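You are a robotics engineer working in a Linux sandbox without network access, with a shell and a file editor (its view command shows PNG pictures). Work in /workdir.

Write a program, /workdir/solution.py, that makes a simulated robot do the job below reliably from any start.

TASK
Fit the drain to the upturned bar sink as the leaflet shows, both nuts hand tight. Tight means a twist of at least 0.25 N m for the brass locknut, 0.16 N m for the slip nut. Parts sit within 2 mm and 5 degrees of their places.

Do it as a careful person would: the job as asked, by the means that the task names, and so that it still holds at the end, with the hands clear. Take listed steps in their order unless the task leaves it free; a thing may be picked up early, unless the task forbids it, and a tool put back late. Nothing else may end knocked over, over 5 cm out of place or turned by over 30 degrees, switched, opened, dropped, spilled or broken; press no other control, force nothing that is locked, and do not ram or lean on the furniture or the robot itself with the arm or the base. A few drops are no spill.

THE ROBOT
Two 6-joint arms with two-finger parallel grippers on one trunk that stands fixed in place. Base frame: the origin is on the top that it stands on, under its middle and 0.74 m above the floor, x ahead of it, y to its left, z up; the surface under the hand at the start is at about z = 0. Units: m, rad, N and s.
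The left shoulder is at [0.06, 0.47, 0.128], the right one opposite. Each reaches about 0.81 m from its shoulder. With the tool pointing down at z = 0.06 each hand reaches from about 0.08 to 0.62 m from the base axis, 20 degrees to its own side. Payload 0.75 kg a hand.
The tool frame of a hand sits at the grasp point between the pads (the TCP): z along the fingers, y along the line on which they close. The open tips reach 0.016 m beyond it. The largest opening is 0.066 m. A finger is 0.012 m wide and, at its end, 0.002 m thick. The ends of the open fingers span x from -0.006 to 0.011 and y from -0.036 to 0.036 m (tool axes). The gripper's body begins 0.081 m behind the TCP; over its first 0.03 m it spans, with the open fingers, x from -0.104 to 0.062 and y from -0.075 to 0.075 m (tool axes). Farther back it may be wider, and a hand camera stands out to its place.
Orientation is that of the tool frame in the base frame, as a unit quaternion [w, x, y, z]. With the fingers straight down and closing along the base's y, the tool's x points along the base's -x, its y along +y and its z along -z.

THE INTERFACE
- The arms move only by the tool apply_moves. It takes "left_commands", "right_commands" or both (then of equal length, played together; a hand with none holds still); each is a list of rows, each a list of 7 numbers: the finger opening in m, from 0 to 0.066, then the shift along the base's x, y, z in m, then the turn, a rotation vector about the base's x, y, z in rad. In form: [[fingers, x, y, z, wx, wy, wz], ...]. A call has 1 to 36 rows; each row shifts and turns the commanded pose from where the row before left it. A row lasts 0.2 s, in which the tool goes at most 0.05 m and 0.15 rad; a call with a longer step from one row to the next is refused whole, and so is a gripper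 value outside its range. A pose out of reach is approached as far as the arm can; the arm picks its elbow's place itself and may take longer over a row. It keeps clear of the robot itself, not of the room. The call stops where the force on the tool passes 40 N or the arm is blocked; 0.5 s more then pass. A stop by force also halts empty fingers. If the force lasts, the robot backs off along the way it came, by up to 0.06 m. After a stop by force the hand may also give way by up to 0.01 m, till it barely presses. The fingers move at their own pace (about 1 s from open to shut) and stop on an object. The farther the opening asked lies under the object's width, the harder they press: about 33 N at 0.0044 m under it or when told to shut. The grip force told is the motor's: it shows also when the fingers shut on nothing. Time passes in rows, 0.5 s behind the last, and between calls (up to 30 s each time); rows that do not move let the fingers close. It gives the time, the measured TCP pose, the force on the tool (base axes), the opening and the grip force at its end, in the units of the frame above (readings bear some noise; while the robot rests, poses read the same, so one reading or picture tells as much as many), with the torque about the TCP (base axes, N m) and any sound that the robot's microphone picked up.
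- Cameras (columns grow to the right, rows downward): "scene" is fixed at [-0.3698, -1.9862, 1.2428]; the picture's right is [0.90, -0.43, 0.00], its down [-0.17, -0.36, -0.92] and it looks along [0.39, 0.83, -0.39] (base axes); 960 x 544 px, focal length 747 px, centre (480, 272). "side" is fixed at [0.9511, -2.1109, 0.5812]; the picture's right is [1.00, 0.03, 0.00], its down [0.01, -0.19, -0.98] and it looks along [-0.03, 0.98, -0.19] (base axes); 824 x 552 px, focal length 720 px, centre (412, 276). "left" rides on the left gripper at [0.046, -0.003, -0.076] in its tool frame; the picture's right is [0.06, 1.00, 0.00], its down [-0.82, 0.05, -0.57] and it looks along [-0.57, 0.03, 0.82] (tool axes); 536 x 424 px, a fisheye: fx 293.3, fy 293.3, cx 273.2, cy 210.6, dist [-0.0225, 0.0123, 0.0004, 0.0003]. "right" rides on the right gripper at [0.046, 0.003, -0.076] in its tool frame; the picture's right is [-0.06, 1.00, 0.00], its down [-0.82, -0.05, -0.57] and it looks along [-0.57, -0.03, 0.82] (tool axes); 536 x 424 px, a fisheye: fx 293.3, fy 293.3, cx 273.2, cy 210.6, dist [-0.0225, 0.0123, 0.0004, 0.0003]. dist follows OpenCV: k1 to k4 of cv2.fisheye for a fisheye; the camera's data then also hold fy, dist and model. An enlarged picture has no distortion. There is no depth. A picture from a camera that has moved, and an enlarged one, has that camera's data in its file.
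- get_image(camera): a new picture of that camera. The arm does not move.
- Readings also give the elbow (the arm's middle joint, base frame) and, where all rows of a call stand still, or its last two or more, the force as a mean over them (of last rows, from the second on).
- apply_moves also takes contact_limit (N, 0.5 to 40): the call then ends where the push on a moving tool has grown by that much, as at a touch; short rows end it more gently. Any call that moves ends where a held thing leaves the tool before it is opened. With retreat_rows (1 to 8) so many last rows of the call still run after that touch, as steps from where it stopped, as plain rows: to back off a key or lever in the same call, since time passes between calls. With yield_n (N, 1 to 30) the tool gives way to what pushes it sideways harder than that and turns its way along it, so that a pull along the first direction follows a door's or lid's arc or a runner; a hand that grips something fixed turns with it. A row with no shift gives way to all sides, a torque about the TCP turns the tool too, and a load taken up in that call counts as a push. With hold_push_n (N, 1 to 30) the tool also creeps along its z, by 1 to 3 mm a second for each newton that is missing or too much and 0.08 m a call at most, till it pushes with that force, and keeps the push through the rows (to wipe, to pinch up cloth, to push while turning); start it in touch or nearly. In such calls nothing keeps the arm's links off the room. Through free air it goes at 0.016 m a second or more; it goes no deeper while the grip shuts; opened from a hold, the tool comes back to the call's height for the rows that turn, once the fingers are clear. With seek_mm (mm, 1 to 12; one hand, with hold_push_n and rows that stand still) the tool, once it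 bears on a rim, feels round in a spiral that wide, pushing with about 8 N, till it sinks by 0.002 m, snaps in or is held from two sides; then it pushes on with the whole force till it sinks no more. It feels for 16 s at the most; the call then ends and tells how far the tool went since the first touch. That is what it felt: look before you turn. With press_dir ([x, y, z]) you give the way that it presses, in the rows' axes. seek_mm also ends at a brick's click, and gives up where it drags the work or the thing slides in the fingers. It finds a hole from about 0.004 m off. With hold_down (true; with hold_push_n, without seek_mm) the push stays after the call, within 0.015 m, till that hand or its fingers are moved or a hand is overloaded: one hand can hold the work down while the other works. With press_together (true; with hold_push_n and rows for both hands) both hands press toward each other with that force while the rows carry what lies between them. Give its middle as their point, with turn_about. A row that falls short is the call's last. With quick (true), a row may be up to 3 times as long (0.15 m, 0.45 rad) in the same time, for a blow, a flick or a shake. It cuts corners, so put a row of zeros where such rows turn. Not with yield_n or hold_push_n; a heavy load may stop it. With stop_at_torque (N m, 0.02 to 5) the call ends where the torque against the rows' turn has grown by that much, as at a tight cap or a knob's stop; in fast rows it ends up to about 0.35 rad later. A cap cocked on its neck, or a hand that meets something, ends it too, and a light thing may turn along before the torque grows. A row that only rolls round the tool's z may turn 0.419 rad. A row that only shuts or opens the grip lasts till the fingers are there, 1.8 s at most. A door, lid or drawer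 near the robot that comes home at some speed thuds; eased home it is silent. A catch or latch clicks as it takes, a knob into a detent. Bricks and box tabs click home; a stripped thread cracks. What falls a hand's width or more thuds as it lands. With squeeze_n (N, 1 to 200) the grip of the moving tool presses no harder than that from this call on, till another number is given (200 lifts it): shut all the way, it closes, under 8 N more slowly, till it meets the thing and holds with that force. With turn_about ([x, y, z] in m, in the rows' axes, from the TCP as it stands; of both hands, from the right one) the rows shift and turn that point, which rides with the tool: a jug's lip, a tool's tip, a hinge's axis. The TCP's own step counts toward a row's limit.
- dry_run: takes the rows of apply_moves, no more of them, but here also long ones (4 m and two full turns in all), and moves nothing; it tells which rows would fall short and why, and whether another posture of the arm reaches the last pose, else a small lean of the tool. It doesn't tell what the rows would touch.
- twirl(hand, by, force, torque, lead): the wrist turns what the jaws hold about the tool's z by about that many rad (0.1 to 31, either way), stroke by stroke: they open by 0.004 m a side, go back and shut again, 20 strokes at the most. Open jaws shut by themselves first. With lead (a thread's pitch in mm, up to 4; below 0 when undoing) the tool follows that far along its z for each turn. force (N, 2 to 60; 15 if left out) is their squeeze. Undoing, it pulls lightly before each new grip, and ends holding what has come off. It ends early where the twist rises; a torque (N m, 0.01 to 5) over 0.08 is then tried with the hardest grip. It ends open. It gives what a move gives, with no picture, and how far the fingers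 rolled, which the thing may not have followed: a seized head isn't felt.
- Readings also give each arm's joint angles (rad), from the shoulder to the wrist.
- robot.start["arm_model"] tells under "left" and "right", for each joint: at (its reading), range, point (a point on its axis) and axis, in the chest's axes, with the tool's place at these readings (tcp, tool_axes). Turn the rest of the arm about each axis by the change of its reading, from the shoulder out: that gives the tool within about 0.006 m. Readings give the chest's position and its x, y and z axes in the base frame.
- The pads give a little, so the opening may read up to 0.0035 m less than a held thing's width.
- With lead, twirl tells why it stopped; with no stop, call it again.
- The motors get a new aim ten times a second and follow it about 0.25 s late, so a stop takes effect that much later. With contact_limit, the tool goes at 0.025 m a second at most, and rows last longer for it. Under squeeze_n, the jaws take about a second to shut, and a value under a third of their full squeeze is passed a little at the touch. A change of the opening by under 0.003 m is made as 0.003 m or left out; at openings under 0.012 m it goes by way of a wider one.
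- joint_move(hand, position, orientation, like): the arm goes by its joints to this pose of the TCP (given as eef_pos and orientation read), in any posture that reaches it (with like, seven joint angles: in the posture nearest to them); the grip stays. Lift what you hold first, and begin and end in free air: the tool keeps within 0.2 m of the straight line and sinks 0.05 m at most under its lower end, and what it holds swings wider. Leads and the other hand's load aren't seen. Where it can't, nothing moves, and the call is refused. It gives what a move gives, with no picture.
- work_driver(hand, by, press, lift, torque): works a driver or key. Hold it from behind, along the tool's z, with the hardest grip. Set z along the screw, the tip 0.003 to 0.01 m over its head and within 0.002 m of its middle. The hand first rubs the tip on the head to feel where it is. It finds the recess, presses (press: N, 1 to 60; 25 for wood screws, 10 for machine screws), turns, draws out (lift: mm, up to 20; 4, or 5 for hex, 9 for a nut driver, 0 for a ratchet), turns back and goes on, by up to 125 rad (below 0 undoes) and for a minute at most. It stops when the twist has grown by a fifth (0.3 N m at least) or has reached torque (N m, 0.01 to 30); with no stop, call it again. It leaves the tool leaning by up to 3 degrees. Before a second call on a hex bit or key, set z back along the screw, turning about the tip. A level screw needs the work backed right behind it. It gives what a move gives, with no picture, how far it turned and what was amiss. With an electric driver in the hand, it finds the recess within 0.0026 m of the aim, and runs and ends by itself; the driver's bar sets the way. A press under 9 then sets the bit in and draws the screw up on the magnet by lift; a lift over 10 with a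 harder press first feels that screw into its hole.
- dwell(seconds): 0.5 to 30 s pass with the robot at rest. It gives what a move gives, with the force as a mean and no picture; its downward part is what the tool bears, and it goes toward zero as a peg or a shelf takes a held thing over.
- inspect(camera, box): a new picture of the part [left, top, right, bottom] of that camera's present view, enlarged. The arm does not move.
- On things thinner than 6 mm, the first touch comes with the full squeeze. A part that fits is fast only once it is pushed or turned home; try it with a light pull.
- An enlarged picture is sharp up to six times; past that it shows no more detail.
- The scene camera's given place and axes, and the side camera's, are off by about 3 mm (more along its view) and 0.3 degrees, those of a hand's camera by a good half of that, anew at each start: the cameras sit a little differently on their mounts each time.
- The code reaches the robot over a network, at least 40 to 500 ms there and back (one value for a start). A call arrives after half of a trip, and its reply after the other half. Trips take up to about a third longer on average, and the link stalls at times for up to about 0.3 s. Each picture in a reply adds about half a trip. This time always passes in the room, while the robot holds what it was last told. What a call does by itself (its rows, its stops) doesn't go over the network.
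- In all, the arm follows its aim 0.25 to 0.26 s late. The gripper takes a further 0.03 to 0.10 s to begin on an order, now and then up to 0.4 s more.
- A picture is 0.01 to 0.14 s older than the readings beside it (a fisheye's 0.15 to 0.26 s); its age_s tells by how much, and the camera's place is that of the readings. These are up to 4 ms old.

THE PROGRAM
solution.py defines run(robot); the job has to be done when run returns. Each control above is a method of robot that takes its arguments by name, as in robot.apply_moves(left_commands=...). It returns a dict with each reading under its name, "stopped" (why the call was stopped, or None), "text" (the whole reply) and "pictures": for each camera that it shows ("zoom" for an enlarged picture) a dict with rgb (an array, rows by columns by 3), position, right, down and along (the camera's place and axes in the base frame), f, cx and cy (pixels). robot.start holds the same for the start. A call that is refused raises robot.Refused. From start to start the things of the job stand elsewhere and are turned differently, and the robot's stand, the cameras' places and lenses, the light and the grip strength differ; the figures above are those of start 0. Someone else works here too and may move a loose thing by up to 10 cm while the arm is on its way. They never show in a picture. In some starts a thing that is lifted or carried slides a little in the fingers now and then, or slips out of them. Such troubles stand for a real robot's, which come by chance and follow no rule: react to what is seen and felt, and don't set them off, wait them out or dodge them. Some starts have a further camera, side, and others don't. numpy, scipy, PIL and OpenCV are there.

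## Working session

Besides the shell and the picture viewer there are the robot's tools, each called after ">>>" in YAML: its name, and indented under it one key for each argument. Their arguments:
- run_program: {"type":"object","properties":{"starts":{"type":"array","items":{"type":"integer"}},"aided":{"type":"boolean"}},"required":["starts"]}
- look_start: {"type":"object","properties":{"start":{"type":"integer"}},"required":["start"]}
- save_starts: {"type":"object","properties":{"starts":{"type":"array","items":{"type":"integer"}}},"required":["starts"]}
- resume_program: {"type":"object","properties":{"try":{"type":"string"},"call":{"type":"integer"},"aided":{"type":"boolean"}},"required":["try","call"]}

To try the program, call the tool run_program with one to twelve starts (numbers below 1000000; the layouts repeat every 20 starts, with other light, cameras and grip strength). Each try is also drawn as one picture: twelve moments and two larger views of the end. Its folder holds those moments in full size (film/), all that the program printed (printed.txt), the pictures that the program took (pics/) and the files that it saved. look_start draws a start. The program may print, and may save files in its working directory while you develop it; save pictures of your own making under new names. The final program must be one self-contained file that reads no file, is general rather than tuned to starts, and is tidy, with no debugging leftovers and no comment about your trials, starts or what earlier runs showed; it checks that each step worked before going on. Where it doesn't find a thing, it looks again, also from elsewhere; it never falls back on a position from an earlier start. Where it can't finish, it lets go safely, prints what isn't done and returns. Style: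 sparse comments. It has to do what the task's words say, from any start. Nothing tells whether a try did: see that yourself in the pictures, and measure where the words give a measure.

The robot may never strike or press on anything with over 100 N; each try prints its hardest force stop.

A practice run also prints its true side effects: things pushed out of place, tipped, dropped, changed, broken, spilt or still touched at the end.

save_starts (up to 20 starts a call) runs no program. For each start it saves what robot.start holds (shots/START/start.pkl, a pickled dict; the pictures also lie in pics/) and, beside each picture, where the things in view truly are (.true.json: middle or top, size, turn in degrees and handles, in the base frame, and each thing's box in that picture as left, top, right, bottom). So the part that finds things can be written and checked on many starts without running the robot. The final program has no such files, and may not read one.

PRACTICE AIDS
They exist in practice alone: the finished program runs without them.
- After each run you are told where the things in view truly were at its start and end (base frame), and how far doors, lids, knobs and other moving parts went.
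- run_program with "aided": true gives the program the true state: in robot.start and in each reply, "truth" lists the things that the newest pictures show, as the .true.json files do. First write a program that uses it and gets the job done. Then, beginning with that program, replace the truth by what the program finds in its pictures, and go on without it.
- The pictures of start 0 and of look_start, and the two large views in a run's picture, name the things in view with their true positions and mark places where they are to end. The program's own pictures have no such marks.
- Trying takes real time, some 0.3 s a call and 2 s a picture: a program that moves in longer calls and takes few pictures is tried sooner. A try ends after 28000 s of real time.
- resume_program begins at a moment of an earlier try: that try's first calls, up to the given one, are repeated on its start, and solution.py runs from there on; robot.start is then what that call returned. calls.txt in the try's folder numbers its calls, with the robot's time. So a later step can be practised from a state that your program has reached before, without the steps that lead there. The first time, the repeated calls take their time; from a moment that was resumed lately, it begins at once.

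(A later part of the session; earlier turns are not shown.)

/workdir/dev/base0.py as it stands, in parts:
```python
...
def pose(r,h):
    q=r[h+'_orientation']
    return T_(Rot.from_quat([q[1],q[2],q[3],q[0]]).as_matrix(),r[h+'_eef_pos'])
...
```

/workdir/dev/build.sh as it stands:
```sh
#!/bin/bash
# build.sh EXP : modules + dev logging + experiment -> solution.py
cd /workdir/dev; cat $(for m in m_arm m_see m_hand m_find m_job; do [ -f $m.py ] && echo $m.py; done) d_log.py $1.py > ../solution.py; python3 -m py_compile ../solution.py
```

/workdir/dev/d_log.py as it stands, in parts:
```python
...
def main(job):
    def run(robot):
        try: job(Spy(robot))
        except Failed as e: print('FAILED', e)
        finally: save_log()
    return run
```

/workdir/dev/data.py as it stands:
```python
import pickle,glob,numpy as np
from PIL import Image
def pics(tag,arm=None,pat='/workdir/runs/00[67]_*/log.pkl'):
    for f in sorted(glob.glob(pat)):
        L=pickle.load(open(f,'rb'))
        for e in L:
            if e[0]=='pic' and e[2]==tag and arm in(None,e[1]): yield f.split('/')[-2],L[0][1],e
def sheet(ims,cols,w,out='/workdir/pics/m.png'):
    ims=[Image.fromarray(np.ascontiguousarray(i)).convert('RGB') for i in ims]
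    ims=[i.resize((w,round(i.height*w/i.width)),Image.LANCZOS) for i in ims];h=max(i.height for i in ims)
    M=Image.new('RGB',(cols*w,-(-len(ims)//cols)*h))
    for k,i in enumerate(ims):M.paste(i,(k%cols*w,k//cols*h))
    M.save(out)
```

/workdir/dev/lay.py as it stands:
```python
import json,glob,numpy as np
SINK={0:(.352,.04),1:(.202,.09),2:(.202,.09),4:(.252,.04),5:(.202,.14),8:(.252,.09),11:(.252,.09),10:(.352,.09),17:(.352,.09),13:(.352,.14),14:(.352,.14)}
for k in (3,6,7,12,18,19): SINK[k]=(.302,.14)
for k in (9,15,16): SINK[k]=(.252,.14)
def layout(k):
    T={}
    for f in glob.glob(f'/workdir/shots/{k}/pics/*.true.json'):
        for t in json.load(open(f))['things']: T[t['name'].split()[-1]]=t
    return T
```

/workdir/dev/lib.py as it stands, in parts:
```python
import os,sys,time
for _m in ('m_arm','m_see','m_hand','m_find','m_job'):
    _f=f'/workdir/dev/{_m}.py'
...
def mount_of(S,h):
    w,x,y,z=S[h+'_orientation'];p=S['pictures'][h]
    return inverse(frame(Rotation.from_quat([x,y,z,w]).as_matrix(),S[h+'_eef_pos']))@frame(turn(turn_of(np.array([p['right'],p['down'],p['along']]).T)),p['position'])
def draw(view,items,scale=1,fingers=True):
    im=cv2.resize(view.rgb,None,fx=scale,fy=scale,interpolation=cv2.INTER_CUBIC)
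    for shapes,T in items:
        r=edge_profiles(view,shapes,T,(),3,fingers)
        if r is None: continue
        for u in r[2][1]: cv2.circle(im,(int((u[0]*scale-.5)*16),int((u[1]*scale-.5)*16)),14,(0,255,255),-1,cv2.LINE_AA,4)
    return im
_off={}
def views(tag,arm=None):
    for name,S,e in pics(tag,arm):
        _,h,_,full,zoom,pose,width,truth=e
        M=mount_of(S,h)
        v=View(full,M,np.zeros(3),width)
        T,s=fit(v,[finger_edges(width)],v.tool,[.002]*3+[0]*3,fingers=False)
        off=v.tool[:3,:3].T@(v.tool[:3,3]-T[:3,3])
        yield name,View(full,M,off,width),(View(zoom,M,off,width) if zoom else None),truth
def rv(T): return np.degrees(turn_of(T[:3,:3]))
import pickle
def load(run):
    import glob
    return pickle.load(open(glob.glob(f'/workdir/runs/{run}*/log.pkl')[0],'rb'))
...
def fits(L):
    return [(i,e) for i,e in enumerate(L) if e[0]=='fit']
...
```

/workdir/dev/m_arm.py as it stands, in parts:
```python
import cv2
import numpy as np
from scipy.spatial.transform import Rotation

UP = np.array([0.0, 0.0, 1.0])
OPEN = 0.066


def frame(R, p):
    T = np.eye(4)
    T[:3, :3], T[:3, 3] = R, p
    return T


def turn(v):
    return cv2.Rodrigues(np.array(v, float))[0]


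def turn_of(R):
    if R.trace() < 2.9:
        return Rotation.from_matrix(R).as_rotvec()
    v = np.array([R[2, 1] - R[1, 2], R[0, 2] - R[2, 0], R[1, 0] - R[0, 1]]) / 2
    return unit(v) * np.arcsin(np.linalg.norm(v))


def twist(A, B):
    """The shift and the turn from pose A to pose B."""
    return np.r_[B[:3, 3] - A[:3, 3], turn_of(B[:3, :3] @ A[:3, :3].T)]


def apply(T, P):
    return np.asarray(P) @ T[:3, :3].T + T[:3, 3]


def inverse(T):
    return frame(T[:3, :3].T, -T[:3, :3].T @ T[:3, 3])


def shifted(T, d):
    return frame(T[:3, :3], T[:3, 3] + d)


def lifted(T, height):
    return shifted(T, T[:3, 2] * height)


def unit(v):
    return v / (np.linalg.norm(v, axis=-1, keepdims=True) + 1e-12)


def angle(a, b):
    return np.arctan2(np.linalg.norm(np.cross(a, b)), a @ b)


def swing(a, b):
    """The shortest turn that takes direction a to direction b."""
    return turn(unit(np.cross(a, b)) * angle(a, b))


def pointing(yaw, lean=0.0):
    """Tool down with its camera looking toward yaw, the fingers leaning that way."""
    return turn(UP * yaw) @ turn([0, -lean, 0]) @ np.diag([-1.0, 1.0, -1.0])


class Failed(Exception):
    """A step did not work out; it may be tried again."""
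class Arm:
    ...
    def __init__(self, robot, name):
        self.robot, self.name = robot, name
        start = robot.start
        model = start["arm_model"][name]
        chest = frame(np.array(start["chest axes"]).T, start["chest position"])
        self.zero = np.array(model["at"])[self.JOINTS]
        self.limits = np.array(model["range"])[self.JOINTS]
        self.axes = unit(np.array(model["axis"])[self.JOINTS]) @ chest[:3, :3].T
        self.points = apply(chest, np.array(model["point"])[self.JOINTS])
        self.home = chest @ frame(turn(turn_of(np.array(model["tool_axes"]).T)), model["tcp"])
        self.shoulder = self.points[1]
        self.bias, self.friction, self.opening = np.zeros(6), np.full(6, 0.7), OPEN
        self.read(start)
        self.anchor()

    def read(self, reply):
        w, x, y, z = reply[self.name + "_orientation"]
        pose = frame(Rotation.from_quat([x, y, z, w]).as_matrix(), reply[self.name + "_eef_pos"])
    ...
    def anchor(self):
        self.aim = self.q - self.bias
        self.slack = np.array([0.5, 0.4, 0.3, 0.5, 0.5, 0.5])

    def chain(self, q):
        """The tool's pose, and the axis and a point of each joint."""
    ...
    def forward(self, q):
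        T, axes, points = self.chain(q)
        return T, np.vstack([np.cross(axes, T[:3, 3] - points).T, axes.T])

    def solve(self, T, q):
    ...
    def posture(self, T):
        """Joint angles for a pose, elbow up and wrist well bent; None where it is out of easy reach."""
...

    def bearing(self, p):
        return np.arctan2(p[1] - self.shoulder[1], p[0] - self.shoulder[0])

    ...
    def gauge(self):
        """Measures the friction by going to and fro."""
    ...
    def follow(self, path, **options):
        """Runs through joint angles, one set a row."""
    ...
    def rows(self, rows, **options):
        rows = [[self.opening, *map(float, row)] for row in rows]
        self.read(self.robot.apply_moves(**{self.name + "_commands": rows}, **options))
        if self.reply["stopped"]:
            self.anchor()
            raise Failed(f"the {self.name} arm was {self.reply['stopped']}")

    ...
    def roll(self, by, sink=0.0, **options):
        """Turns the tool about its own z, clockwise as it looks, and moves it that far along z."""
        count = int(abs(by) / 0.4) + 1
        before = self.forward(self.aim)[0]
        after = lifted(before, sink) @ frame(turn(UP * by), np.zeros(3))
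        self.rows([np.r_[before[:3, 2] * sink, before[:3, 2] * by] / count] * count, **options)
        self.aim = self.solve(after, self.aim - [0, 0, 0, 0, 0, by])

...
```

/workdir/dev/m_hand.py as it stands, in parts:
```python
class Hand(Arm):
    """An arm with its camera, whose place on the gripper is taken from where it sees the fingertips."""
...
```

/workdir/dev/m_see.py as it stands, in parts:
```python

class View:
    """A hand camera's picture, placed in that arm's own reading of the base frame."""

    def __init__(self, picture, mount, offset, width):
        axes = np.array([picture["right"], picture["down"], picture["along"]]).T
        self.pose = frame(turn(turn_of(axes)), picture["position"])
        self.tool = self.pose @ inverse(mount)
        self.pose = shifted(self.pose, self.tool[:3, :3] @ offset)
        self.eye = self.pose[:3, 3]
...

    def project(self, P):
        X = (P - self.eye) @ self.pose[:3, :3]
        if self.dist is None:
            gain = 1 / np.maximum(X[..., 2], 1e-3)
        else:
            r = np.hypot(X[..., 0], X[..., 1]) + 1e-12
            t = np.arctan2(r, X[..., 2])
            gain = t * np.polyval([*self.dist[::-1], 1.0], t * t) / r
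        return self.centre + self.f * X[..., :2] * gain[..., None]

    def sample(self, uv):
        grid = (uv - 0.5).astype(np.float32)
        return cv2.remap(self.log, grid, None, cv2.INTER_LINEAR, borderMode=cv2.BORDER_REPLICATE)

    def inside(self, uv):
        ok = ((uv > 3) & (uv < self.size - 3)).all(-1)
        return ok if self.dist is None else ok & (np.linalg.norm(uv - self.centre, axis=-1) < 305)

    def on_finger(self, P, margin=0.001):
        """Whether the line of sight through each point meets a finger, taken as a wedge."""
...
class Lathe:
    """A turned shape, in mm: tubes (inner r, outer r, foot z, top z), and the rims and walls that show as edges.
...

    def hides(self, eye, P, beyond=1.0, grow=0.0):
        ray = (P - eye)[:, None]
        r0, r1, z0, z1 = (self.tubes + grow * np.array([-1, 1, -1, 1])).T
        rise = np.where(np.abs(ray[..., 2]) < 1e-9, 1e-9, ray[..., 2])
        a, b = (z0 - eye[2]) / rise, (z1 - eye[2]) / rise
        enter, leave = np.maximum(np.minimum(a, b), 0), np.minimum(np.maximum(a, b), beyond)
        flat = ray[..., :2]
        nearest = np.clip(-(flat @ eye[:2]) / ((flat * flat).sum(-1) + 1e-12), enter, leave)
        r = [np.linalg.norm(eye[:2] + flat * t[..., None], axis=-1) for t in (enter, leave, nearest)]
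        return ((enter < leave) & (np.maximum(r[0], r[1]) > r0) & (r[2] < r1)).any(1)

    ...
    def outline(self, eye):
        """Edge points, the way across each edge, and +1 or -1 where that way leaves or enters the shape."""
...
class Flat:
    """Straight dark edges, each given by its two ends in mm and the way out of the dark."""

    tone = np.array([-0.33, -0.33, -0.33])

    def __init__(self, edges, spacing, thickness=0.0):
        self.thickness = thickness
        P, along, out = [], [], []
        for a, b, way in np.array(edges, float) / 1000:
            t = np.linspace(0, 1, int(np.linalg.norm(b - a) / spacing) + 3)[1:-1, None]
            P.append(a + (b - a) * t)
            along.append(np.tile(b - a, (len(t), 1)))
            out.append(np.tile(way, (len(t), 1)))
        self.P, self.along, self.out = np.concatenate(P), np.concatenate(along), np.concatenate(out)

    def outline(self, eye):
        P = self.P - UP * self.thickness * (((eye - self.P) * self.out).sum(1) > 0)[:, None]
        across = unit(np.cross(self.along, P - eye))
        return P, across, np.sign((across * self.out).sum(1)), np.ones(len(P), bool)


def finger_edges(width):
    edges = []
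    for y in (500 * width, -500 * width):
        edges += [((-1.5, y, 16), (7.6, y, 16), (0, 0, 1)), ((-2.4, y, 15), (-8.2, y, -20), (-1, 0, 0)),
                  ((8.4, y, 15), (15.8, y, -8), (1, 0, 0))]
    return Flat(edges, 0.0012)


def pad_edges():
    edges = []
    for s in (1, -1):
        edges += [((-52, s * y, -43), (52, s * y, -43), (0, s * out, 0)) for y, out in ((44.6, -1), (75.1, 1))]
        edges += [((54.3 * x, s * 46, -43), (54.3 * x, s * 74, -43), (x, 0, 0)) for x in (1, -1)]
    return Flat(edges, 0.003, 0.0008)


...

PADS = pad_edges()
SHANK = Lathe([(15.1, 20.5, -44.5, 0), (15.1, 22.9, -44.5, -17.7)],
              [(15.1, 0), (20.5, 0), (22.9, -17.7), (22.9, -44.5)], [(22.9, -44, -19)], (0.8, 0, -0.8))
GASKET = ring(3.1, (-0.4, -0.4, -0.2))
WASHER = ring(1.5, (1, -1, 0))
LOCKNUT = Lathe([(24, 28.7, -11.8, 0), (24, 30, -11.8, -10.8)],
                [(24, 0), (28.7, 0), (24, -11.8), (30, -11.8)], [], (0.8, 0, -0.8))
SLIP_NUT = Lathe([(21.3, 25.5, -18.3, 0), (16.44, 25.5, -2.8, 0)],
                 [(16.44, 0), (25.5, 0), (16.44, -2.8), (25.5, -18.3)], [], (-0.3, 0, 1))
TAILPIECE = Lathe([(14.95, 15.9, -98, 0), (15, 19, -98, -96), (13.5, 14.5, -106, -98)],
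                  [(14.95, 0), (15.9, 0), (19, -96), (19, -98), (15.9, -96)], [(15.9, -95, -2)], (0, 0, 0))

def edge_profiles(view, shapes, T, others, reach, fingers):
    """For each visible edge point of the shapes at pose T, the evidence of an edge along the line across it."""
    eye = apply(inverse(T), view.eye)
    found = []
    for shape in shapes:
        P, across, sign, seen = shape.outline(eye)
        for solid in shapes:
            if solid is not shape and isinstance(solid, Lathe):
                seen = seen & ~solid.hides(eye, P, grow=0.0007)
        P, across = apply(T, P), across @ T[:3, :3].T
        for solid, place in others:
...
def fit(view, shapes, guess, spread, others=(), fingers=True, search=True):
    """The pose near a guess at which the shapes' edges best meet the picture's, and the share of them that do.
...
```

```bash
cd /workdir/dev; cat > /tmp/a.py <<'E'
import pickle,numpy as np
np.set_printoptions(precision=4,suppress=True,linewidth=200)
for k in range(20):
    S=pickle.load(open(f'/workdir/shots/{k}/start.pkl','rb'))
    print(k,*[np.array(S[h+x]) for h in('left','right') for x in('_eef_pos','_orientation')])
print(S['arm_model']['left']['at'],S['left_joint angles'],S['arm_model']['left']['tcp'],S['arm_model']['left']['tool_axes'])
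print(S.keys())
E
python3 /tmp/a.py
```

```text
0 [0.3969 0.4702 0.2819] [-0.005  0.001  1.     0.   ] [ 0.3971 -0.4054  0.2864] [-0.004  0.     1.    -0.002]
1 [0.3974 0.4706 0.3028] [-0.006  0.001  1.     0.001] [ 0.3782 -0.4493  0.3079] [-0.004  0.001  1.    -0.002]
2 [0.3971 0.4703 0.2848] [-0.004 -0.002  1.    -0.001] [ 0.265  -0.4015  0.2903] [-0.003  0.001  1.    -0.002]
3 [0.3472 0.0696 0.2555] [-0.004  0.002  1.     0.005] [ 0.3203 -0.3237  0.328 ] [-0.004 -0.001  1.    -0.001]
4 [0.3006 0.4701 0.3263] [-0.003  0.002  1.     0.001] [ 0.2701 -0.3198  0.3403] [-0.003  0.     1.    -0.003]
5 [0.3968 0.4709 0.2544] [-0.004  0.     1.     0.   ] [ 0.3635 -0.4106  0.258 ] [-0.003  0.     1.    -0.003]
6 [0.2877 0.0369 0.2559] [-0.003  0.001  1.     0.006] [ 0.3075 -0.2845  0.3213] [-0.004  0.     1.    -0.004]
7 [0.3507 0.0547 0.2569] [-0.002  0.001  1.     0.003] [ 0.2904 -0.2035  0.3163] [-0.003 -0.001  1.    -0.003]
8 [0.3007 0.4701 0.3263] [-0.004  0.001  1.    -0.001] [ 0.3278 -0.404   0.3431] [-0.004 -0.001  1.     0.   ]
9 [0.3969 0.471  0.2527] [-0.004  0.     1.     0.001] [ 0.3269 -0.2608  0.2577] [-0.005  0.     1.    -0.002]
10 [0.2876 0.0403 0.2556] [-0.003  0.001  1.     0.007] [ 0.2758 -0.223   0.3158] [-0.004  0.001  1.    -0.003]
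11 [0.396  0.4698 0.2539] [-0.004 -0.001  1.     0.001] [ 0.3135 -0.3582  0.258 ] [-0.004  0.     1.    -0.002]
12 [0.29   0.0193 0.2553] [-0.003  0.001  1.     0.007] [ 0.3126 -0.2787  0.3049] [-0.003  0.     1.    -0.004]
13 [0.3504 0.0564 0.2544] [-0.004  0.001  1.     0.007] [ 0.294  -0.1984  0.306 ] [-0.002 -0.001  1.    -0.002]
14 [0.2879 0.0358 0.2551] [-0.003  0.002  1.     0.006] [ 0.3012 -0.1869  0.3059] [-0.003  0.     1.    -0.003]
15 [0.3972 0.4698 0.286 ] [-0.004  0.     1.     0.002] [ 0.3045 -0.2872  0.2892] [-0.003 -0.001  1.    -0.004]
16 [0.2873 0.0431 0.2555] [-0.003  0.002  1.     0.007] [ 0.3207 -0.2685  0.2845] [-0.003 -0.001  1.    -0.002]
17 [0.2898 0.022  0.2551] [-0.003  0.001  1.     0.006] [ 0.3843 -0.3636  0.2894] [-0.004  0.001  1.    -0.002]
18 [0.2754 0.0916 0.2901] [-0.003  0.001  1.     0.005] [ 0.3024 -0.1846  0.3006] [-0.003 -0.001  1.    -0.003]
19 [0.3475 0.0722 0.255 ] [-0.004  0.001  1.     0.007] [ 0.321  -0.2688  0.2885] [-0.002  0.     1.    -0.004]
[0.94492, 0.58015, 0.0, 0.62169, 0.0, 1.95669, 0.94318] [0.944, 0.579, 0.0, 0.621, 0.0, 1.957, 0.942] [0.3475, 0.0723, 0.1268] [[-1.0, 0.0008, 0.009], [0.0009, 0.9999, 0.0137], [-0.009, 0.0137, -0.9999]]
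dict_keys(['stopped', 'text', 'time_s', 'left_eef_pos', 'left_orientation', 'left_force', 'left_wrist_torque', 'left_gripper_width', 'left_finger_force', 'left_joint angles', 'left_elbow', 'right_eef_pos', 'right_orientation', 'right_force', 'right_wrist_torque', 'right_gripper_width', 'right_finger_force', 'right_joint angles', 'right_elbow', 'chest position', 'chest axes', 'pictures', 'arm_model'])
```

```bash
cd /workdir/dev; cat > e20.py <<'E'


def go(h, T):
    end = h.posture(T); n = int(np.abs(end - h.q).max() / 0.09) + 1; a = h.q
    h.follow([a + (end - a) * t for t in np.arange(1, n + 1) / n])

def rolltest(h, tag):
    p0 = h.pose; h.roll(2.6); a = twist(p0, h.pose)[:3] * 1e3; b = np.degrees(angle(p0[:3, 2], h.pose[:3, 2])); h.roll(-5.2)
    print('   roll', tag, a, round(b, 2), twist(p0, h.pose)[:3] * 1e3, round(np.degrees(angle(p0[:3, 2], h.pose[:3, 2])), 2)); h.roll(2.6)

def job(robot):
    for name, s in (('left', 1), ('right', -1)):
        h = Hand(robot, name)
        h.aim = h.solve(frame(pointing(0), h.pose[:3, 3]), h.q)
        p = np.array([0.3, s * 0.3, 0.25]); G = frame(pointing(h.bearing(p)), p); go(h, G)
        lag = h.gauge(); print(name, 'lag', lag * 1e3, 'fr', np.round(h.friction * 100))
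        go(h, shifted(G, UP * -0.05)); print('  aim-q', (h.aim - h.q) * 1e3)
        rolltest(h, 'vertical start')
        G = shifted(G, UP * -0.07)
        x, y, z, w = Rotation.from_matrix(G[:3, :3]).as_quat()
        r = robot.joint_move(hand=name, position=list(map(float, G[:3, 3])), orientation=[float(v) for v in (w, x, y, z)])
        print(r['text'][:300]); h.read(r); h.aim = h.solve(G, h.q); print('  jm', twist(G, h.pose) * 1e3, (h.aim - h.q) * 1e3)
        rolltest(h, 'joint_move')
        try: h.roll(0.6, stop_at_torque=0.02)
        except Failed as e: print(e)
        p0 = h.pose; h.rows([np.zeros(6)] * 3); print('  still', twist(p0, h.pose) * 1e3)
        h.roll(-0.6 + 0 * h.q[5]); rolltest(h, 'after stop')
        print(robot.dry_run(**{name + '_commands': [[0.066, 0, 0, 0.01, 0, 0, 0]]})['text'][:400])
        go(h, frame(pointing(0), [0.35, s * 0.47, 0.28]))
run = main(job)
E
./build.sh e20
```

```text
(no output)
```

>>> run_program:
  starts: [1]
  aided: true

```text
start 1: the program ran to its end; ended at 87 s after 42 calls; force stops 0; side effects: none; picture: runs/034_start1/film.png
truly, at the start (base frame, m): drain gasket middle [0.107, -0.115, 0.023], turned -91.0 degrees; friction washer middle [0.105, -0.211, 0.022], turned -91.0 degrees; flanged tailpiece middle [0.279, -0.166, 0.058], turned -91.0 degrees; brass locknut middle [0.289, -0.098, 0.019], turned 178.0 degrees; slip nut middle [0.181, -0.236, 0.022], turned -80.0 degrees; sink drain leaflet middle [0.469, -0.214, 0.133], turned -91.0 degrees; screen panel middle [0.71, 0.32, 0.149], turned -90.0 degrees; rough butcher block middle [0.77, -0.41, 0.155], turned -90.0 degrees
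truly, at the end (base frame, m): drain gasket middle [0.107, -0.115, 0.023], turned -91.0 degrees; friction washer middle [0.105, -0.211, 0.022], turned -91.0 degrees; flanged tailpiece middle [0.279, -0.166, 0.058], turned -91.0 degrees; brass locknut middle [0.289, -0.098, 0.019], turned 178.0 degrees; slip nut middle [0.181, -0.236, 0.022], turned -80.0 degrees; sink drain leaflet middle [0.469, -0.214, 0.133], turned -91.0 degrees; screen panel middle [0.71, 0.32, 0.149], turned -90.0 degrees; rough butcher block middle [0.77, -0.41, 0.155], turned -90.0 degrees; drain parts board middle [0.189, -0.164, 0.01], turned -91.0 degrees
left lag [ 1.6 20.4 15.9  9.2 10.1  5.7] fr [ 40.  49.  76. 100. 100.  96.]
  aim-q [ -0.5 -12.9  10.5   2.3 -19.6   1. ]
   roll vertical start [-2.2 -0.7 -0.4] 0.42 [-2.1 -0.  -0.2] 0.31
time_s: 19.4
left_eef_pos: [0.2999, 0.2998, 0.1808]
left_orientation: [0.0, 0.302, 0.953, -0.001]
left_force: [1.0, -1.4, 4.7]
left_wrist_torque: [0.13, 0.19, -0.03]
left_gripper_width: 0.0659
left_finger_force: 0.0
left_joint angles: [0.614, -0.199, 0.0, 1.948, 0.002, 1.393, 0.0]
left_elbow: [0.059
  jm [ 0.  -0.2  0.8 -1.7  1.7  2.5] [ 1.1 -0.2  3.1 -2.4 -3.3 -0.9]
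   roll joint_move [-0.4  0.5 -3.1] 0.5 [-0.4  0.6 -3.4] 0.59
  still [-0.   0.  -0.1  1.1  0.5 -6.4]
   roll after stop [ 0.1  0.4 -0.1] 0.11 [-0.2  0.1 -0.2] 0.16
every row is in reach
right lag [ 0.9 27.8 19.9  7.2  6.1  1.5] fr [ 40.  66.  95. 100.  74.  40.]
  aim-q [ -1.1 -17.6   9.6   4.7 -15.2  -3.4]
   roll vertical start [-1.9 -0.3 -0.8] 0.42 [-2.4  0.  -0.4] 0.63
time_s: 63.0
left_eef_pos: [0.3525, 0.4702, 0.2795]
left_orientation: [-0.004, 0.008, 1.0, -0.001]
left_force: [1.3, -0.5, -0.3]
left_wrist_torque: [0.03, -0.1, 0.01]
left_gripper_width: 0.0659
left_finger_force: 0.1
left_joint angles: [-0.002, -0.204, 0.0, 1.623, 0.002, 1.73, -0.017]
left_elbow: [0
  jm [-0.  -0.9  1.4 -1.1 -1.1  1. ] [ 1.4  2.8  1.9  1.6 -4.5  2.1]
   roll joint_move [-0.6  0.5 -2.9] 0.4 [-0.8  0.4 -3.4] 0.45
  still [-0.1  0.  -0.1 -0.2  0.6 -4.9]
   roll after stop [-0.2 -0.1 -0.1] 0.17 [-0.1 -0.3 -0.2] 0.18
every row is in reach
```

```bash
cd /workdir/dev; cat > /tmp/a.py <<'E'
import sys; sys.path.insert(0,'/workdir/dev')
from lib import *
P=list(pics('over'));print([(n,e[1]) for n,S,e in P])
sheet([e[3]['rgb'] for n,S,e in P if e[1]=='right'][:6]+[e[3]['rgb'] for n,S,e in P if e[1]=='left'][:3],3,536)
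E
python3 /tmp/a.py
```

```text
[('006_start0', 'left'), ('006_start0', 'right'), ('006_start5', 'left'), ('006_start5', 'right'), ('007_start1', 'left'), ('007_start1', 'right'), ('007_start12', 'left'), ('007_start12', 'right'), ('007_start14', 'left'), ('007_start14', 'right'), ('007_start17', 'left'), ('007_start17', 'right'), ('007_start19', 'left'), ('007_start19', 'right'), ('007_start23', 'left'), ('007_start23', 'right'), ('007_start7', 'left'), ('007_start7', 'right'), ('007_start8', 'left'), ('007_start8', 'right')]
```

View /workdir/pics/m.png

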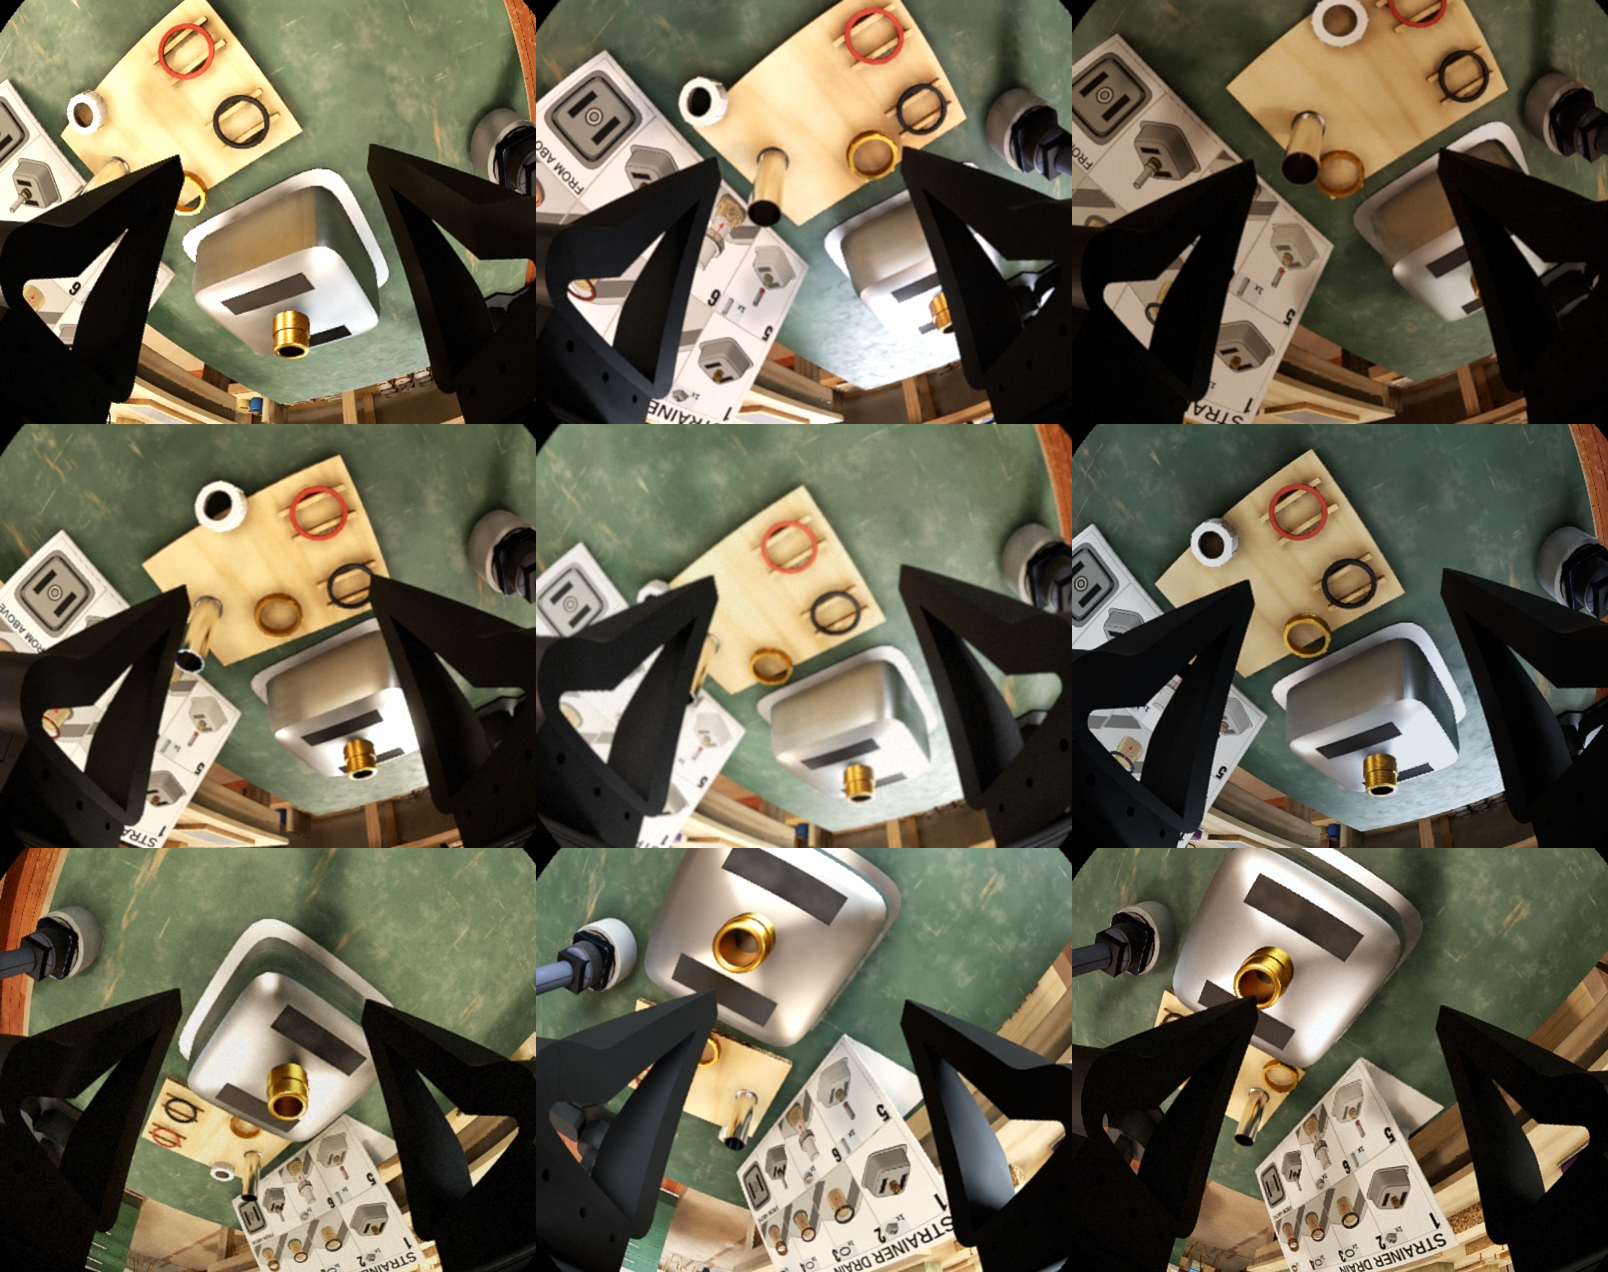

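```bash
cd /workdir/dev; cp m_see.py old/m_see_v2.py; cp m_hand.py old/m_hand_v2.py; cp lib.py old/lib_v2.py
python3 - <<'E'
import re
s=open('m_see.py').read()
a=s.index('class View:'); b=s.index('    def project(self, P):')
s=s[:a]+'''def camera_of(picture):
    axes = np.array([picture["right"], picture["down"], picture["along"]]).T
    return frame(turn(turn_of(axes)), picture["position"])


class View:
    """A hand camera's picture."""

    def __init__(self, picture, tool, mount, width):
        self.tool, self.pose, self.width = tool, tool @ mount, width
        self.eye = self.pose[:3, 3]
        self.f, self.centre = picture["f"], np.array([picture["cx"], picture["cy"]])
        self.dist = picture["dist"] if picture.get("model") == "fisheye" else None
        self.rgb = picture["rgb"]
        self.size = np.array(self.rgb.shape[1::-1])
        self.log = cv2.GaussianBlur(np.log(self.rgb.astype(np.float32) + 25), (0, 0), 0.7)

'''+s[b:]
s=s.replace('''    def hides(self, eye, P, beyond=1.0, grow=0.0):''','''    def at(self, height):
        """The same shape, moved along its axis."""
        z = np.array([0, 0, height, height])
        return Lathe(1000 * (self.tubes + z), 1000 * (self.rims + z[1:3]), 1000 * (self.walls + z[1:]), self.tone)

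    def hides(self, eye, P, beyond=1.0, grow=0.0):''')
s=s.replace('''    """Straight dark edges, each given by its two ends in mm and the way out of the dark."""

    tone = np.array([-0.33, -0.33, -0.33])

    def __init__(self, edges, spacing, thickness=0.0):
        self.thickness = thickness
''','''    """Straight edges, each given by its two ends in mm and the way out of the shape."""

    def __init__(self, edges, spacing, thickness=0.0, tone=(-0.33, -0.33, -0.33)):
        self.thickness, self.tone = thickness, np.array(tone)
''')
s=s.replace('''def pad_edges():
    edges = []
    for s in (1, -1):
        edges += [((-52, s * y, -43), (52, s * y, -43), (0, s * out, 0)) for y, out in ((44.6, -1), (75.1, 1))]
        edges += [((54.3 * x, s * 46, -43), (54.3 * x, s * 74, -43), (x, 0, 0)) for x in (1, -1)]
    return Flat(edges, 0.003, 0.0008)
''','''def oblong(x, y, middle, z):
    return ([((2 - x, middle + s * y, z), (x - 2, middle + s * y, z), (0, s, 0)) for s in (1, -1)] +
            [((s * x, middle - y + 1, z), (s * x, middle + y - 1, z), (s, 0, 0)) for s in (1, -1)])
''')
s=s.replace('PADS = pad_edges()','''PADS = Flat(oblong(54.3, 15.25, 59.85, -43) + oblong(54.3, 15.25, -59.85, -43), 0.003, 0.0008)
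BOARD = Flat(oblong(130, 95, 0, 0), 0.01, 0.012, (0.7, 0, -0.3))''')
open('m_see.py','w').write(s)
E
cat > m_find.py <<'E'


def scan(view, shapes, height, yaws=(0.0,), step=0.002, count=4):
    """The likeliest upright poses of the shapes at a height, with their scores.

    The picture is unrolled round the plumb line through the camera, where going round is a mere shift.
    """
    down, round_ = np.meshgrid(np.arange(400) * 0.0033, np.arange(1080) * np.pi / 540, indexing="ij")
    rays = view.eye + 0.15 * np.dstack([np.sin(down) * np.cos(round_), np.sin(down) * np.sin(round_), -np.cos(down)])
    uv = view.project(rays)
    colour = view.sample(uv)
    colour[~view.inside(uv) | view.on_finger(rays, 0.002)] = np.nan
    stride = max(1, round(step / 0.002))
    windows = sliding_window_view(np.tile(colour, (1, 2, 1)), 1080, axis=1)[..., ::stride]
    eye, found = UP * view.eye[2], []
    for reach, yaw in product(np.arange(0, min(0.45, 2.2 * (eye[2] - height)), step), yaws):
        T = frame(turn(UP * yaw), [reach, 0, height])
        score, known, total = 0.0, 0, 0
        for shape in shapes:
            P, across, sign, seen = shape.outline(apply(inverse(T), eye))
            keep = np.flatnonzero(seen & (sign != 0))[::2]
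            sides = []
            for way in (-1, 1):
                X = apply(T, P[keep] + way * step * (sign[:, None] * across)[keep]) - eye
                row = np.rint(np.arctan2(np.hypot(X[:, 0], X[:, 1]), -X[:, 2]) / 0.0033).astype(int)
                column = np.rint(np.arctan2(X[:, 1], X[:, 0]) * 540 / np.pi).astype(int)
                sides.append(windows[np.minimum(row, 399), column % 1080])
            change = sides[0] - sides[1]
            contrast = shape.tone.astype(np.float32) @ change if shape.tone.any() else np.abs(change).mean(1)
            score = score + np.nansum(np.tanh(contrast / 0.25), 0)
            known, total = known + np.isfinite(contrast).sum(0), total + len(keep)
        score = score / np.maximum(known, 0.7 * total + 1)
        for k in np.flatnonzero((score >= maximum_filter1d(score, 41, mode="wrap")) & (score > 0.2)):
            found.append((score[k], k * stride * np.pi / 540, T))
    best = []
    for score, bearing, T in sorted(found, key=lambda item: -item[0])[:600]:
        T = frame(turn(UP * bearing), view.eye * [1, 1, 0]) @ T
        if len(best) < count and all(np.linalg.norm(T[:3, 3] - U[:3, 3]) > 0.025 for U, _ in best):
            best.append((T, float(score)))
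    return best
E
python3 - <<'E'
s=open('/workdir/dev/m_arm.py').read()
s=s.replace('''import cv2
import numpy as np
from scipy.spatial''','''from itertools import product

import cv2
import numpy as np
from numpy.lib.stride_tricks import sliding_window_view
from scipy.ndimage import maximum_filter1d
from scipy.optimize import least_squares
from scipy.spatial''')
s=s.replace('''        self.read(start)
        self.anchor()
''','''        self.read(start)
        self.anchor()
        if angle(self.pose[:3, 2], -UP) < 0.025:
            self.aim = self.solve(frame(swing(self.pose[:3, 2], -UP) @ self.pose[:3, :3], self.pose[:3, 3]), self.q)
''')
open('/workdir/dev/m_arm.py','w').write(s)
s=open('/workdir/dev/lib.py').read()
s=s.replace("('m_arm','m_see','m_hand','m_find','m_job')","('m_arm','m_see','m_find','m_hand','m_room','m_job')")
a=s.index('_off={}');b=s.index('def rv(')
s=s[:a]+'''def views(tag,arm=None):
    for name,S,e in pics(tag,arm):
        _,h,_,full,zoom,pose,width,truth=e
        M=mount_of(S,h);tool=camera_of(full)@inverse(M)
        v=View(full,tool,M,width)
        T,s=fit(v,[finger_edges(width)],v.tool,[.002]*3+[0]*3,fingers=False)
        M=inverse(T)@v.pose
        yield name,View(full,tool,M,width),(View(zoom,tool,M,width) if zoom else None),truth
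'''+s[b:]
open('/workdir/dev/lib.py','w').write(s)
E
cat > m_hand.py <<'E'


class Hand(Arm):
    """An arm with its camera, whose place on the gripper is taken from where it sees the fingertips."""

    def __init__(self, robot, name):
        super().__init__(robot, name)
        picture = robot.start["pictures"][name]
        self.told = self.mount = inverse(self.pose) @ camera_of(picture)
        self.lens = View(picture, np.eye(4), self.told, OPEN)

    def find_fingers(self):
        view = self.look()
        T, support = fit(view, [finger_edges(self.width)], view.tool, [0.002] * 3 + [0] * 3, fingers=False)
        if support > 0.6:
            self.mount = inverse(T) @ view.pose
        return support > 0.6

    def look(self, at=None, radius=0.045):
        """A wide picture, or an enlarged one of the ball round a point."""
        if at is None:
            picture = self.robot.get_image(camera=self.name)["pictures"][self.name]
        else:
            lens, at = self.lens, apply(inverse(self.pose), at)
            half = np.clip(lens.f * radius / np.linalg.norm(at - lens.eye), 45, 205)
            middle = np.clip(lens.project(at), half + 1, lens.size - half - 1)
            box = [int(v) for v in (*(middle - half), *(middle + half))]
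            picture = self.robot.inspect(camera=self.name, box=box)["pictures"]["zoom"]
        q = self.solve(camera_of(picture) @ inverse(self.told), self.q - self.bias)
        if q is not None:
            self.q = q + self.bias
            self.pose = self.forward(self.q)[0]
        return View(picture, self.pose, self.mount, self.width)
E
cat > f1.py <<'E'
from lib import *
import lay
for arm in ('right','left'):
  for name,v,z,t in views('over',arm):
    k=int(name.split('start')[1])%20;t=lay.layout(k);out=[];t0=time.time()
    items=[('gasket',[GASKET],.022),('washer',[WASHER],.022),('locknut',[LOCKNUT],.024),('nut',[SLIP_NUT],.03),('tailpiece',[TAILPIECE],.11)] if arm=='right' else []
    for n,sh,h in items+[('sink',[SHANK],.151)]:
        c=np.array(t[n]['centre'][:2] if n!='sink' else lay.SINK[k]);B=scan(v,sh,h)
        good=[i for i,(T,s) in enumerate(B) if np.linalg.norm(T[:2,3]-c)<.03]
        vis=v.inside(v.project(np.r_[c,h])) and not v.on_finger(np.r_[c,h])
        out.append(f"{n[:4]}{'' if vis else '(hid)'} "+(f"#{good[0]} {B[good[0]][1]:.2f}" if good else 'none')+f"/{max([s for i,(T,s) in enumerate(B) if i not in good]+[0]):.2f}")
    t1=time.time()
    if arm=='right':
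        B=scan(v,[BOARD],.012,np.arange(0,np.pi,.08),.006);T,s=B[0];T2,s2=fit(v,[BOARD],T,[.008,.008,.005,.04,.04,.05])
        out.append(f"board {s:.2f}/{B[1][1]:.2f} {s2:.2f} {(T2[:3,3]-t['board']['centre'])*1e3} {np.degrees(np.arctan(T2[1,0]/T2[0,0]))-t['board']['yaw']-90:.1f}")
    print(name[4:],' | '.join(out),f'{t1-t0:.1f} {time.time()-t1:.1f}s')
E
python3 f1.py
```

```text
start0 gask #0 0.91/0.54 | wash #0 0.92/0.31 | lock(hid) #1 0.42/0.84 | nut #0 0.71/0.50 | tail(hid) none/0.76 | sink #0 0.87/0.45 | board 0.72/0.50 0.90 [-9.73  0.83 -4.1 ] -3.2 1.8 1.1s
start5 gask #0 0.96/0.61 | wash #0 0.91/0.37 | lock #1 0.74/0.77 | nut #0 0.81/0.40 | tail #0 0.76/0.76 | sink(hid) none/0.45 | board 0.90/0.54 0.90 [  8.51 -14.88  -0.81] -0.7 1.7 1.1sTraceback (most recent call last):
  File "/workdir/dev/f1.py", line 15, in <module>
    out.append(f"board {s:.2f}/{B[1][1]:.2f} {s2:.2f} {(T2[:3,3]-t['board']['centre'])*1e3} {np.degrees(np.arctan(T2[1,0]/T2[0,0]))-t['board']['yaw']-90:.1f}")
                                                                 ~^^^^^^^^^
KeyError: 'board'
```

```bash
cd /workdir/dev; python3 - <<'E'
s=open('m_see.py').read()
s=s.replace("[(24, 0), (28.7, 0), (24, -11.8), (30, -11.8)], [], (0.8, 0, -0.8))","[(24, 0), (28.7, 0), (24, -11.8), (30, -11.8)], [], (0, 0.9, -0.9))")
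s=s.replace('''

def edge_profiles''','''BORE = Lathe([(0, 14.95, -0.3, 0)], [(14.95, 0), (14.95, -0.3)], [], (-0.2, -0.2, -0.1))


def edge_profiles''')
open('m_see.py','w').write(s)
s=open('lay.py').read()
s=s.replace("    return T","""    g,w=(np.array(T[n]['centre']) for n in('gasket','washer'));y=(g-w)[:2]/np.linalg.norm((g-w)[:2]);x=np.array([y[1],-y[0]])
    T['board']=dict(centre=[*((g+w)[:2]/2+.083*x),.012],yaw=np.degrees(np.arctan2(x[1],x[0]))-90)
    return T""")
open('lay.py','w').write(s)
E
sed -i "s/('tailpiece',\[TAILPIECE\]/('tailpiece',[TAILPIECE,BORE]/" f1.py; python3 f1.py
```

```text
start0 gask #0 0.91/0.54 | wash #0 0.92/0.31 | lock(hid) #0 0.39/0.00 | nut #0 0.71/0.50 | tail(hid) none/0.74 | sink #0 0.87/0.45 | board 0.72/0.50 0.90 [-9.66  0.37 -6.1 ] -2.6 2.0 1.2s
start5 gask #0 0.96/0.61 | wash #0 0.91/0.37 | lock #0 0.79/0.00 | nut #0 0.81/0.40 | tail #0 0.82/0.53 | sink(hid) none/0.45 | board 0.90/0.54 0.90 [  8.38 -15.21  -2.81] -1.2 2.0 1.2s
start1 gask #0 0.88/0.60 | wash #0 0.65/0.38 | lock #0 0.74/0.24 | nut #0 0.99/0.44 | tail #0 0.79/0.57 | sink(hid) none/0.36 | board 0.89/0.57 0.83 [  8.72 -15.53  -4.82] 3.6 2.0 1.2s
start12 gask #0 0.90/0.76 | wash #0 0.93/0.43 | lock #0 0.78/0.00 | nut #0 0.86/0.44 | tail #1 0.60/0.79 | sink #0 0.47/0.43 | board 0.86/0.55 0.90 [-11.99 -13.24  -6.31] 0.2 2.1 1.2s
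start14 gask #0 0.98/0.52 | wash #0 0.88/0.41 | lock #0 0.80/0.00 | nut(hid) none/0.42 | tail(hid) none/0.51 | sink none/0.36 | board 0.83/0.54 0.93 [-2.7  -4.06 -1.44] -1.5 2.1 1.2s
start17 gask #0 0.97/0.48 | wash #0 0.95/0.51 | lock #0 0.85/0.00 | nut #0 0.87/0.49 | tail(hid) none/0.55 | sink #0 0.56/0.42 | board 0.88/0.55 0.90 [-2.52 -1.07 -0.8 ] -1.5 2.0 1.1s
start19 gask #0 0.89/0.62 | wash #0 0.88/0.21 | lock(hid) none/0.00 | nut #0 0.58/0.51 | tail #1 0.64/0.73 | sink none/0.55 | board 0.75/0.64 0.89 [17.39 -9.79 -4.8 ] -0.5 1.9 1.1s
start23 gask none/0.75 | wash none/0.85 | lock none/0.88 | nut none/0.79 | tail #0 0.51/0.45 | sink none/0.52 | board 0.55/0.47 0.84 [-37.37  15.76   2.32] -0.2 1.8 1.1s
start7 gask #0 0.99/0.80 | wash #0 0.94/0.54 | lock #0 0.88/0.00 | nut #0 0.78/0.44 | tail #0 0.84/0.53 | sink none/0.38 | board 0.89/0.62 0.88 [ 5.37 -0.82 -0.69] -3.3 1.9 1.1s
start8 gask none/0.60 | wash none/0.88 | lock none/0.40 | nut #0 0.80/0.61 | tail #0 0.62/0.52 | sink none/0.47 | board 0.76/0.49 0.84 [-31.45  26.68   4.74] -5.0 1.9 1.1s
start0 sink #0 0.87/0.39 0.3 0.0s
start5 sink #0 0.84/0.32 0.3 0.0s
start1 sink #0 0.93/0.47 0.3 0.0s
start12 sink #0 0.85/0.45 0.3 0.0s
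start14 sink #0 0.60/0.54 0.3 0.0s
start17 sink #0 0.76/0.54 0.3 0.0s
start19 sink #0 0.95/0.27 0.3 0.0s
start23 sink #0 0.85/0.45 0.3 0.0s
start7 sink #0 0.95/0.38 0.3 0.0s
start8 sink #0 0.88/0.36 0.3 0.0s
```

```bash
cd /workdir/dev; cat > m_room.py <<'E'


def grid(*axes):
    return np.array(list(product(*axes)), float) / 1000


BODY = np.vstack([grid((-30, 0, 30), np.linspace(-75, 75, 7), (-73, -115)),
                  grid((45, 62), (-25, 0, 25), (-70, -115)),
                  grid((-55, -80, -104), (-30, 0, 30), (-84, -140))])


def finger_points(opening):
    half = 500 * opening
    return np.vstack([grid((0.166 * z - 5, 13 - 0.3 * z), np.outer((1, -1), (half, half + 11 - 0.55 * z)).flat, [z])
                      for z in (16, 5, -15, -45)])


class Room:
    """What the arms have to keep clear of, as boxes with rounded upright edges."""

    def __init__(self):
        self.solids = {}
        self.put("table", np.eye(4), 2, 2, -1, 0)
        self.put("post", np.eye(4), 0.055, 0.055, 0, 1, 0.055)

    def put(self, name, T, x, y, foot, top, corner=0.0):
        self.solids[name] = inverse(lifted(T, (foot + top) / 2)), np.array([x, y]) - corner, (top - foot) / 2, corner

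    def put_round(self, name, T, radius, foot, top):
        self.put(name, T, radius, radius, foot, top, radius)

    def put_sink(self, S):
        self.put("rim", S, 0.13, 0.13, -SHANK_TOP, 0.006 - SHANK_TOP, 0.03)
        self.put("wall", S, 0.11, 0.11, -SHANK_TOP, -0.09, 0.03)
        self.put("sink", S, 0.1, 0.1, -0.09, SHANK.foot, 0.03)
        self.put_round("shank", S, 0.023, SHANK.foot, 0)

    def put_board(self, B):
        self.put("board", B, 0.13, 0.095, -0.012, 0)
        for y in (-0.064, -0.032, 0.032, 0.064):
            self.put(f"rail {y}", shifted(B, B[:3, :2] @ [-0.083, y]), 0.0385, 0.004, 0, 0.009)
        edge = apply(B, grid((-130, 130), (-95, 95), [0]))[:, 0].max()
        back = frame(turn([0, 0.44, 0]), [edge + 0.01, B[1, 3], 0])
        self.put("leaflet", shifted(back, back[:3, 0] * 0.1), 0.1, 0.25, 0, 0.3)

    def distance(self, P, without=()):
        nearest = np.full(len(P), 9.0)
        for name, (T, half, height, corner) in self.solids.items():
            if name not in without:
                X = np.abs(apply(T, P))
                side = X[:, :2] - half
                side = np.linalg.norm(np.maximum(side, 0), axis=1) + np.minimum(side.max(1), 0) - corner
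                over = X[:, 2] - height
                outside = np.hypot(np.maximum(side, 0), np.maximum(over, 0))
                nearest = np.minimum(nearest, outside + np.minimum(np.maximum(side, over), 0))
        return nearest

    def clearance(self, arm, q, points, without=()):
        """How near the arm and its hand's body come to anything, and how near some points that ride with the tool."""
        T, _, joints = arm.chain(q)
        links = np.vstack([np.linspace(joints[2], joints[4], 8), apply(T, [[0, 0, -0.15]])])
        d = self.distance(np.vstack([links, apply(T, BODY), apply(T, points)]), without)
        d[:len(links)] -= 0.04
        return d[:-len(points)].min(), d[-len(points):].min()

    def route(self, arm, goal, points):
        """Joint angles, row by row, on the lowest arch that keeps well clear."""
        end = arm.posture(goal)
        if end is None:
            raise Failed(f"the {arm.name} arm cannot reach there")
        routes = []
        for height in (0.0, 0.12, 0.18, 0.24, 0.3, 0.36):
            tops = [arm.nearest(shifted(T, UP * (height - T[2, 3])))[1] for T in (arm.pose, goal) if T[2, 3] < height]
            stops = [arm.q, *(q for q in tops if q is not None), end]
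            path = [q for a, b in zip(stops, stops[1:])
                    for q in np.linspace(a, b, int(np.abs((b - a) / [0.08, 0.07, 0.08, 0.13, 0.13, 0.13]).max()) + 2)[1:]]
            dense = [q for a, b in zip([arm.q] + path, path) for q in ((a + b) / 2, b)]
            clear = np.array([min(self.clearance(arm, q, points)) for q in dense])
            routes.append(((np.maximum(0.035 - clear, 0) ** 2).sum() + 2e-6 * len(path), clear, path))
            if clear.min() > 0.035:
                break
        _, clear, path = min(routes, key=lambda route: route[0])
        if clear.min() < min(0.003, clear[0] - 0.002):
            raise Failed(f"the {arm.name} arm has no free way there")
        return path
E
python3 - <<'E'
s=open('/workdir/dev/m_arm.py').read()
s=s.replace('''    def bearing(self, p):''','''    def nearest(self, T):
        """A pose and its joint angles, drawn in toward the shoulder or out from it until it is in reach."""
        inward = unit((self.shoulder - T[:3, 3]) * [1, 1, 0])
        for by in (0, *np.arange(0.02, 0.3, 0.02), -0.04, -0.08, -0.12):
            q = self.posture(shifted(T, inward * by))
            if q is not None:
                return shifted(T, inward * by), q
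        return T, None

    def bearing(self, p):''')
s=s.replace("OPEN = 0.066\n","OPEN = 0.066\nSHANK_TOP = 0.151\n")
open('/workdir/dev/m_arm.py','w').write(s)
E
cat > /tmp/a.py <<'E'
import sys; sys.path.insert(0,'/workdir/dev')
from lib import *
L=load('027');F=[(i,e) for i,e in fits(L) if e[1][0]=='TAILPIECE'];print([(i,round(e[6],2)) for i,e in F])
ims=[]
for i,e in [F[-9],F[-7],F[-1]]:
    p=L[e[7]];tool=camera_of(p[1])@inverse(p[2]);M=shifted(p[2],p[3]);v=View(p[1],tool,M,p[4])
    im=draw(v,[([TAILPIECE],e[5])],3);u=(v.project(apply(e[5],UP*-.098))*3).astype(int)
    ims.append(im[max(0,u[1]-300):u[1]+300,max(0,u[0]-300):u[0]+300])
sheet(ims,3,560)
E
python3 /tmp/a.py
```

```text
[(19, 0.59), (22, 0.74), (26, 0.72), (30, 0.71), (36, 0.69), (41, 0.79), (45, 0.84), (52, 0.69), (57, 0.69), (62, 0.66), (67, 0.65), (72, 0.65), (77, 0.64), (82, 0.65), (87, 0.65), (92, 0.72), (97, 0.72)]
```

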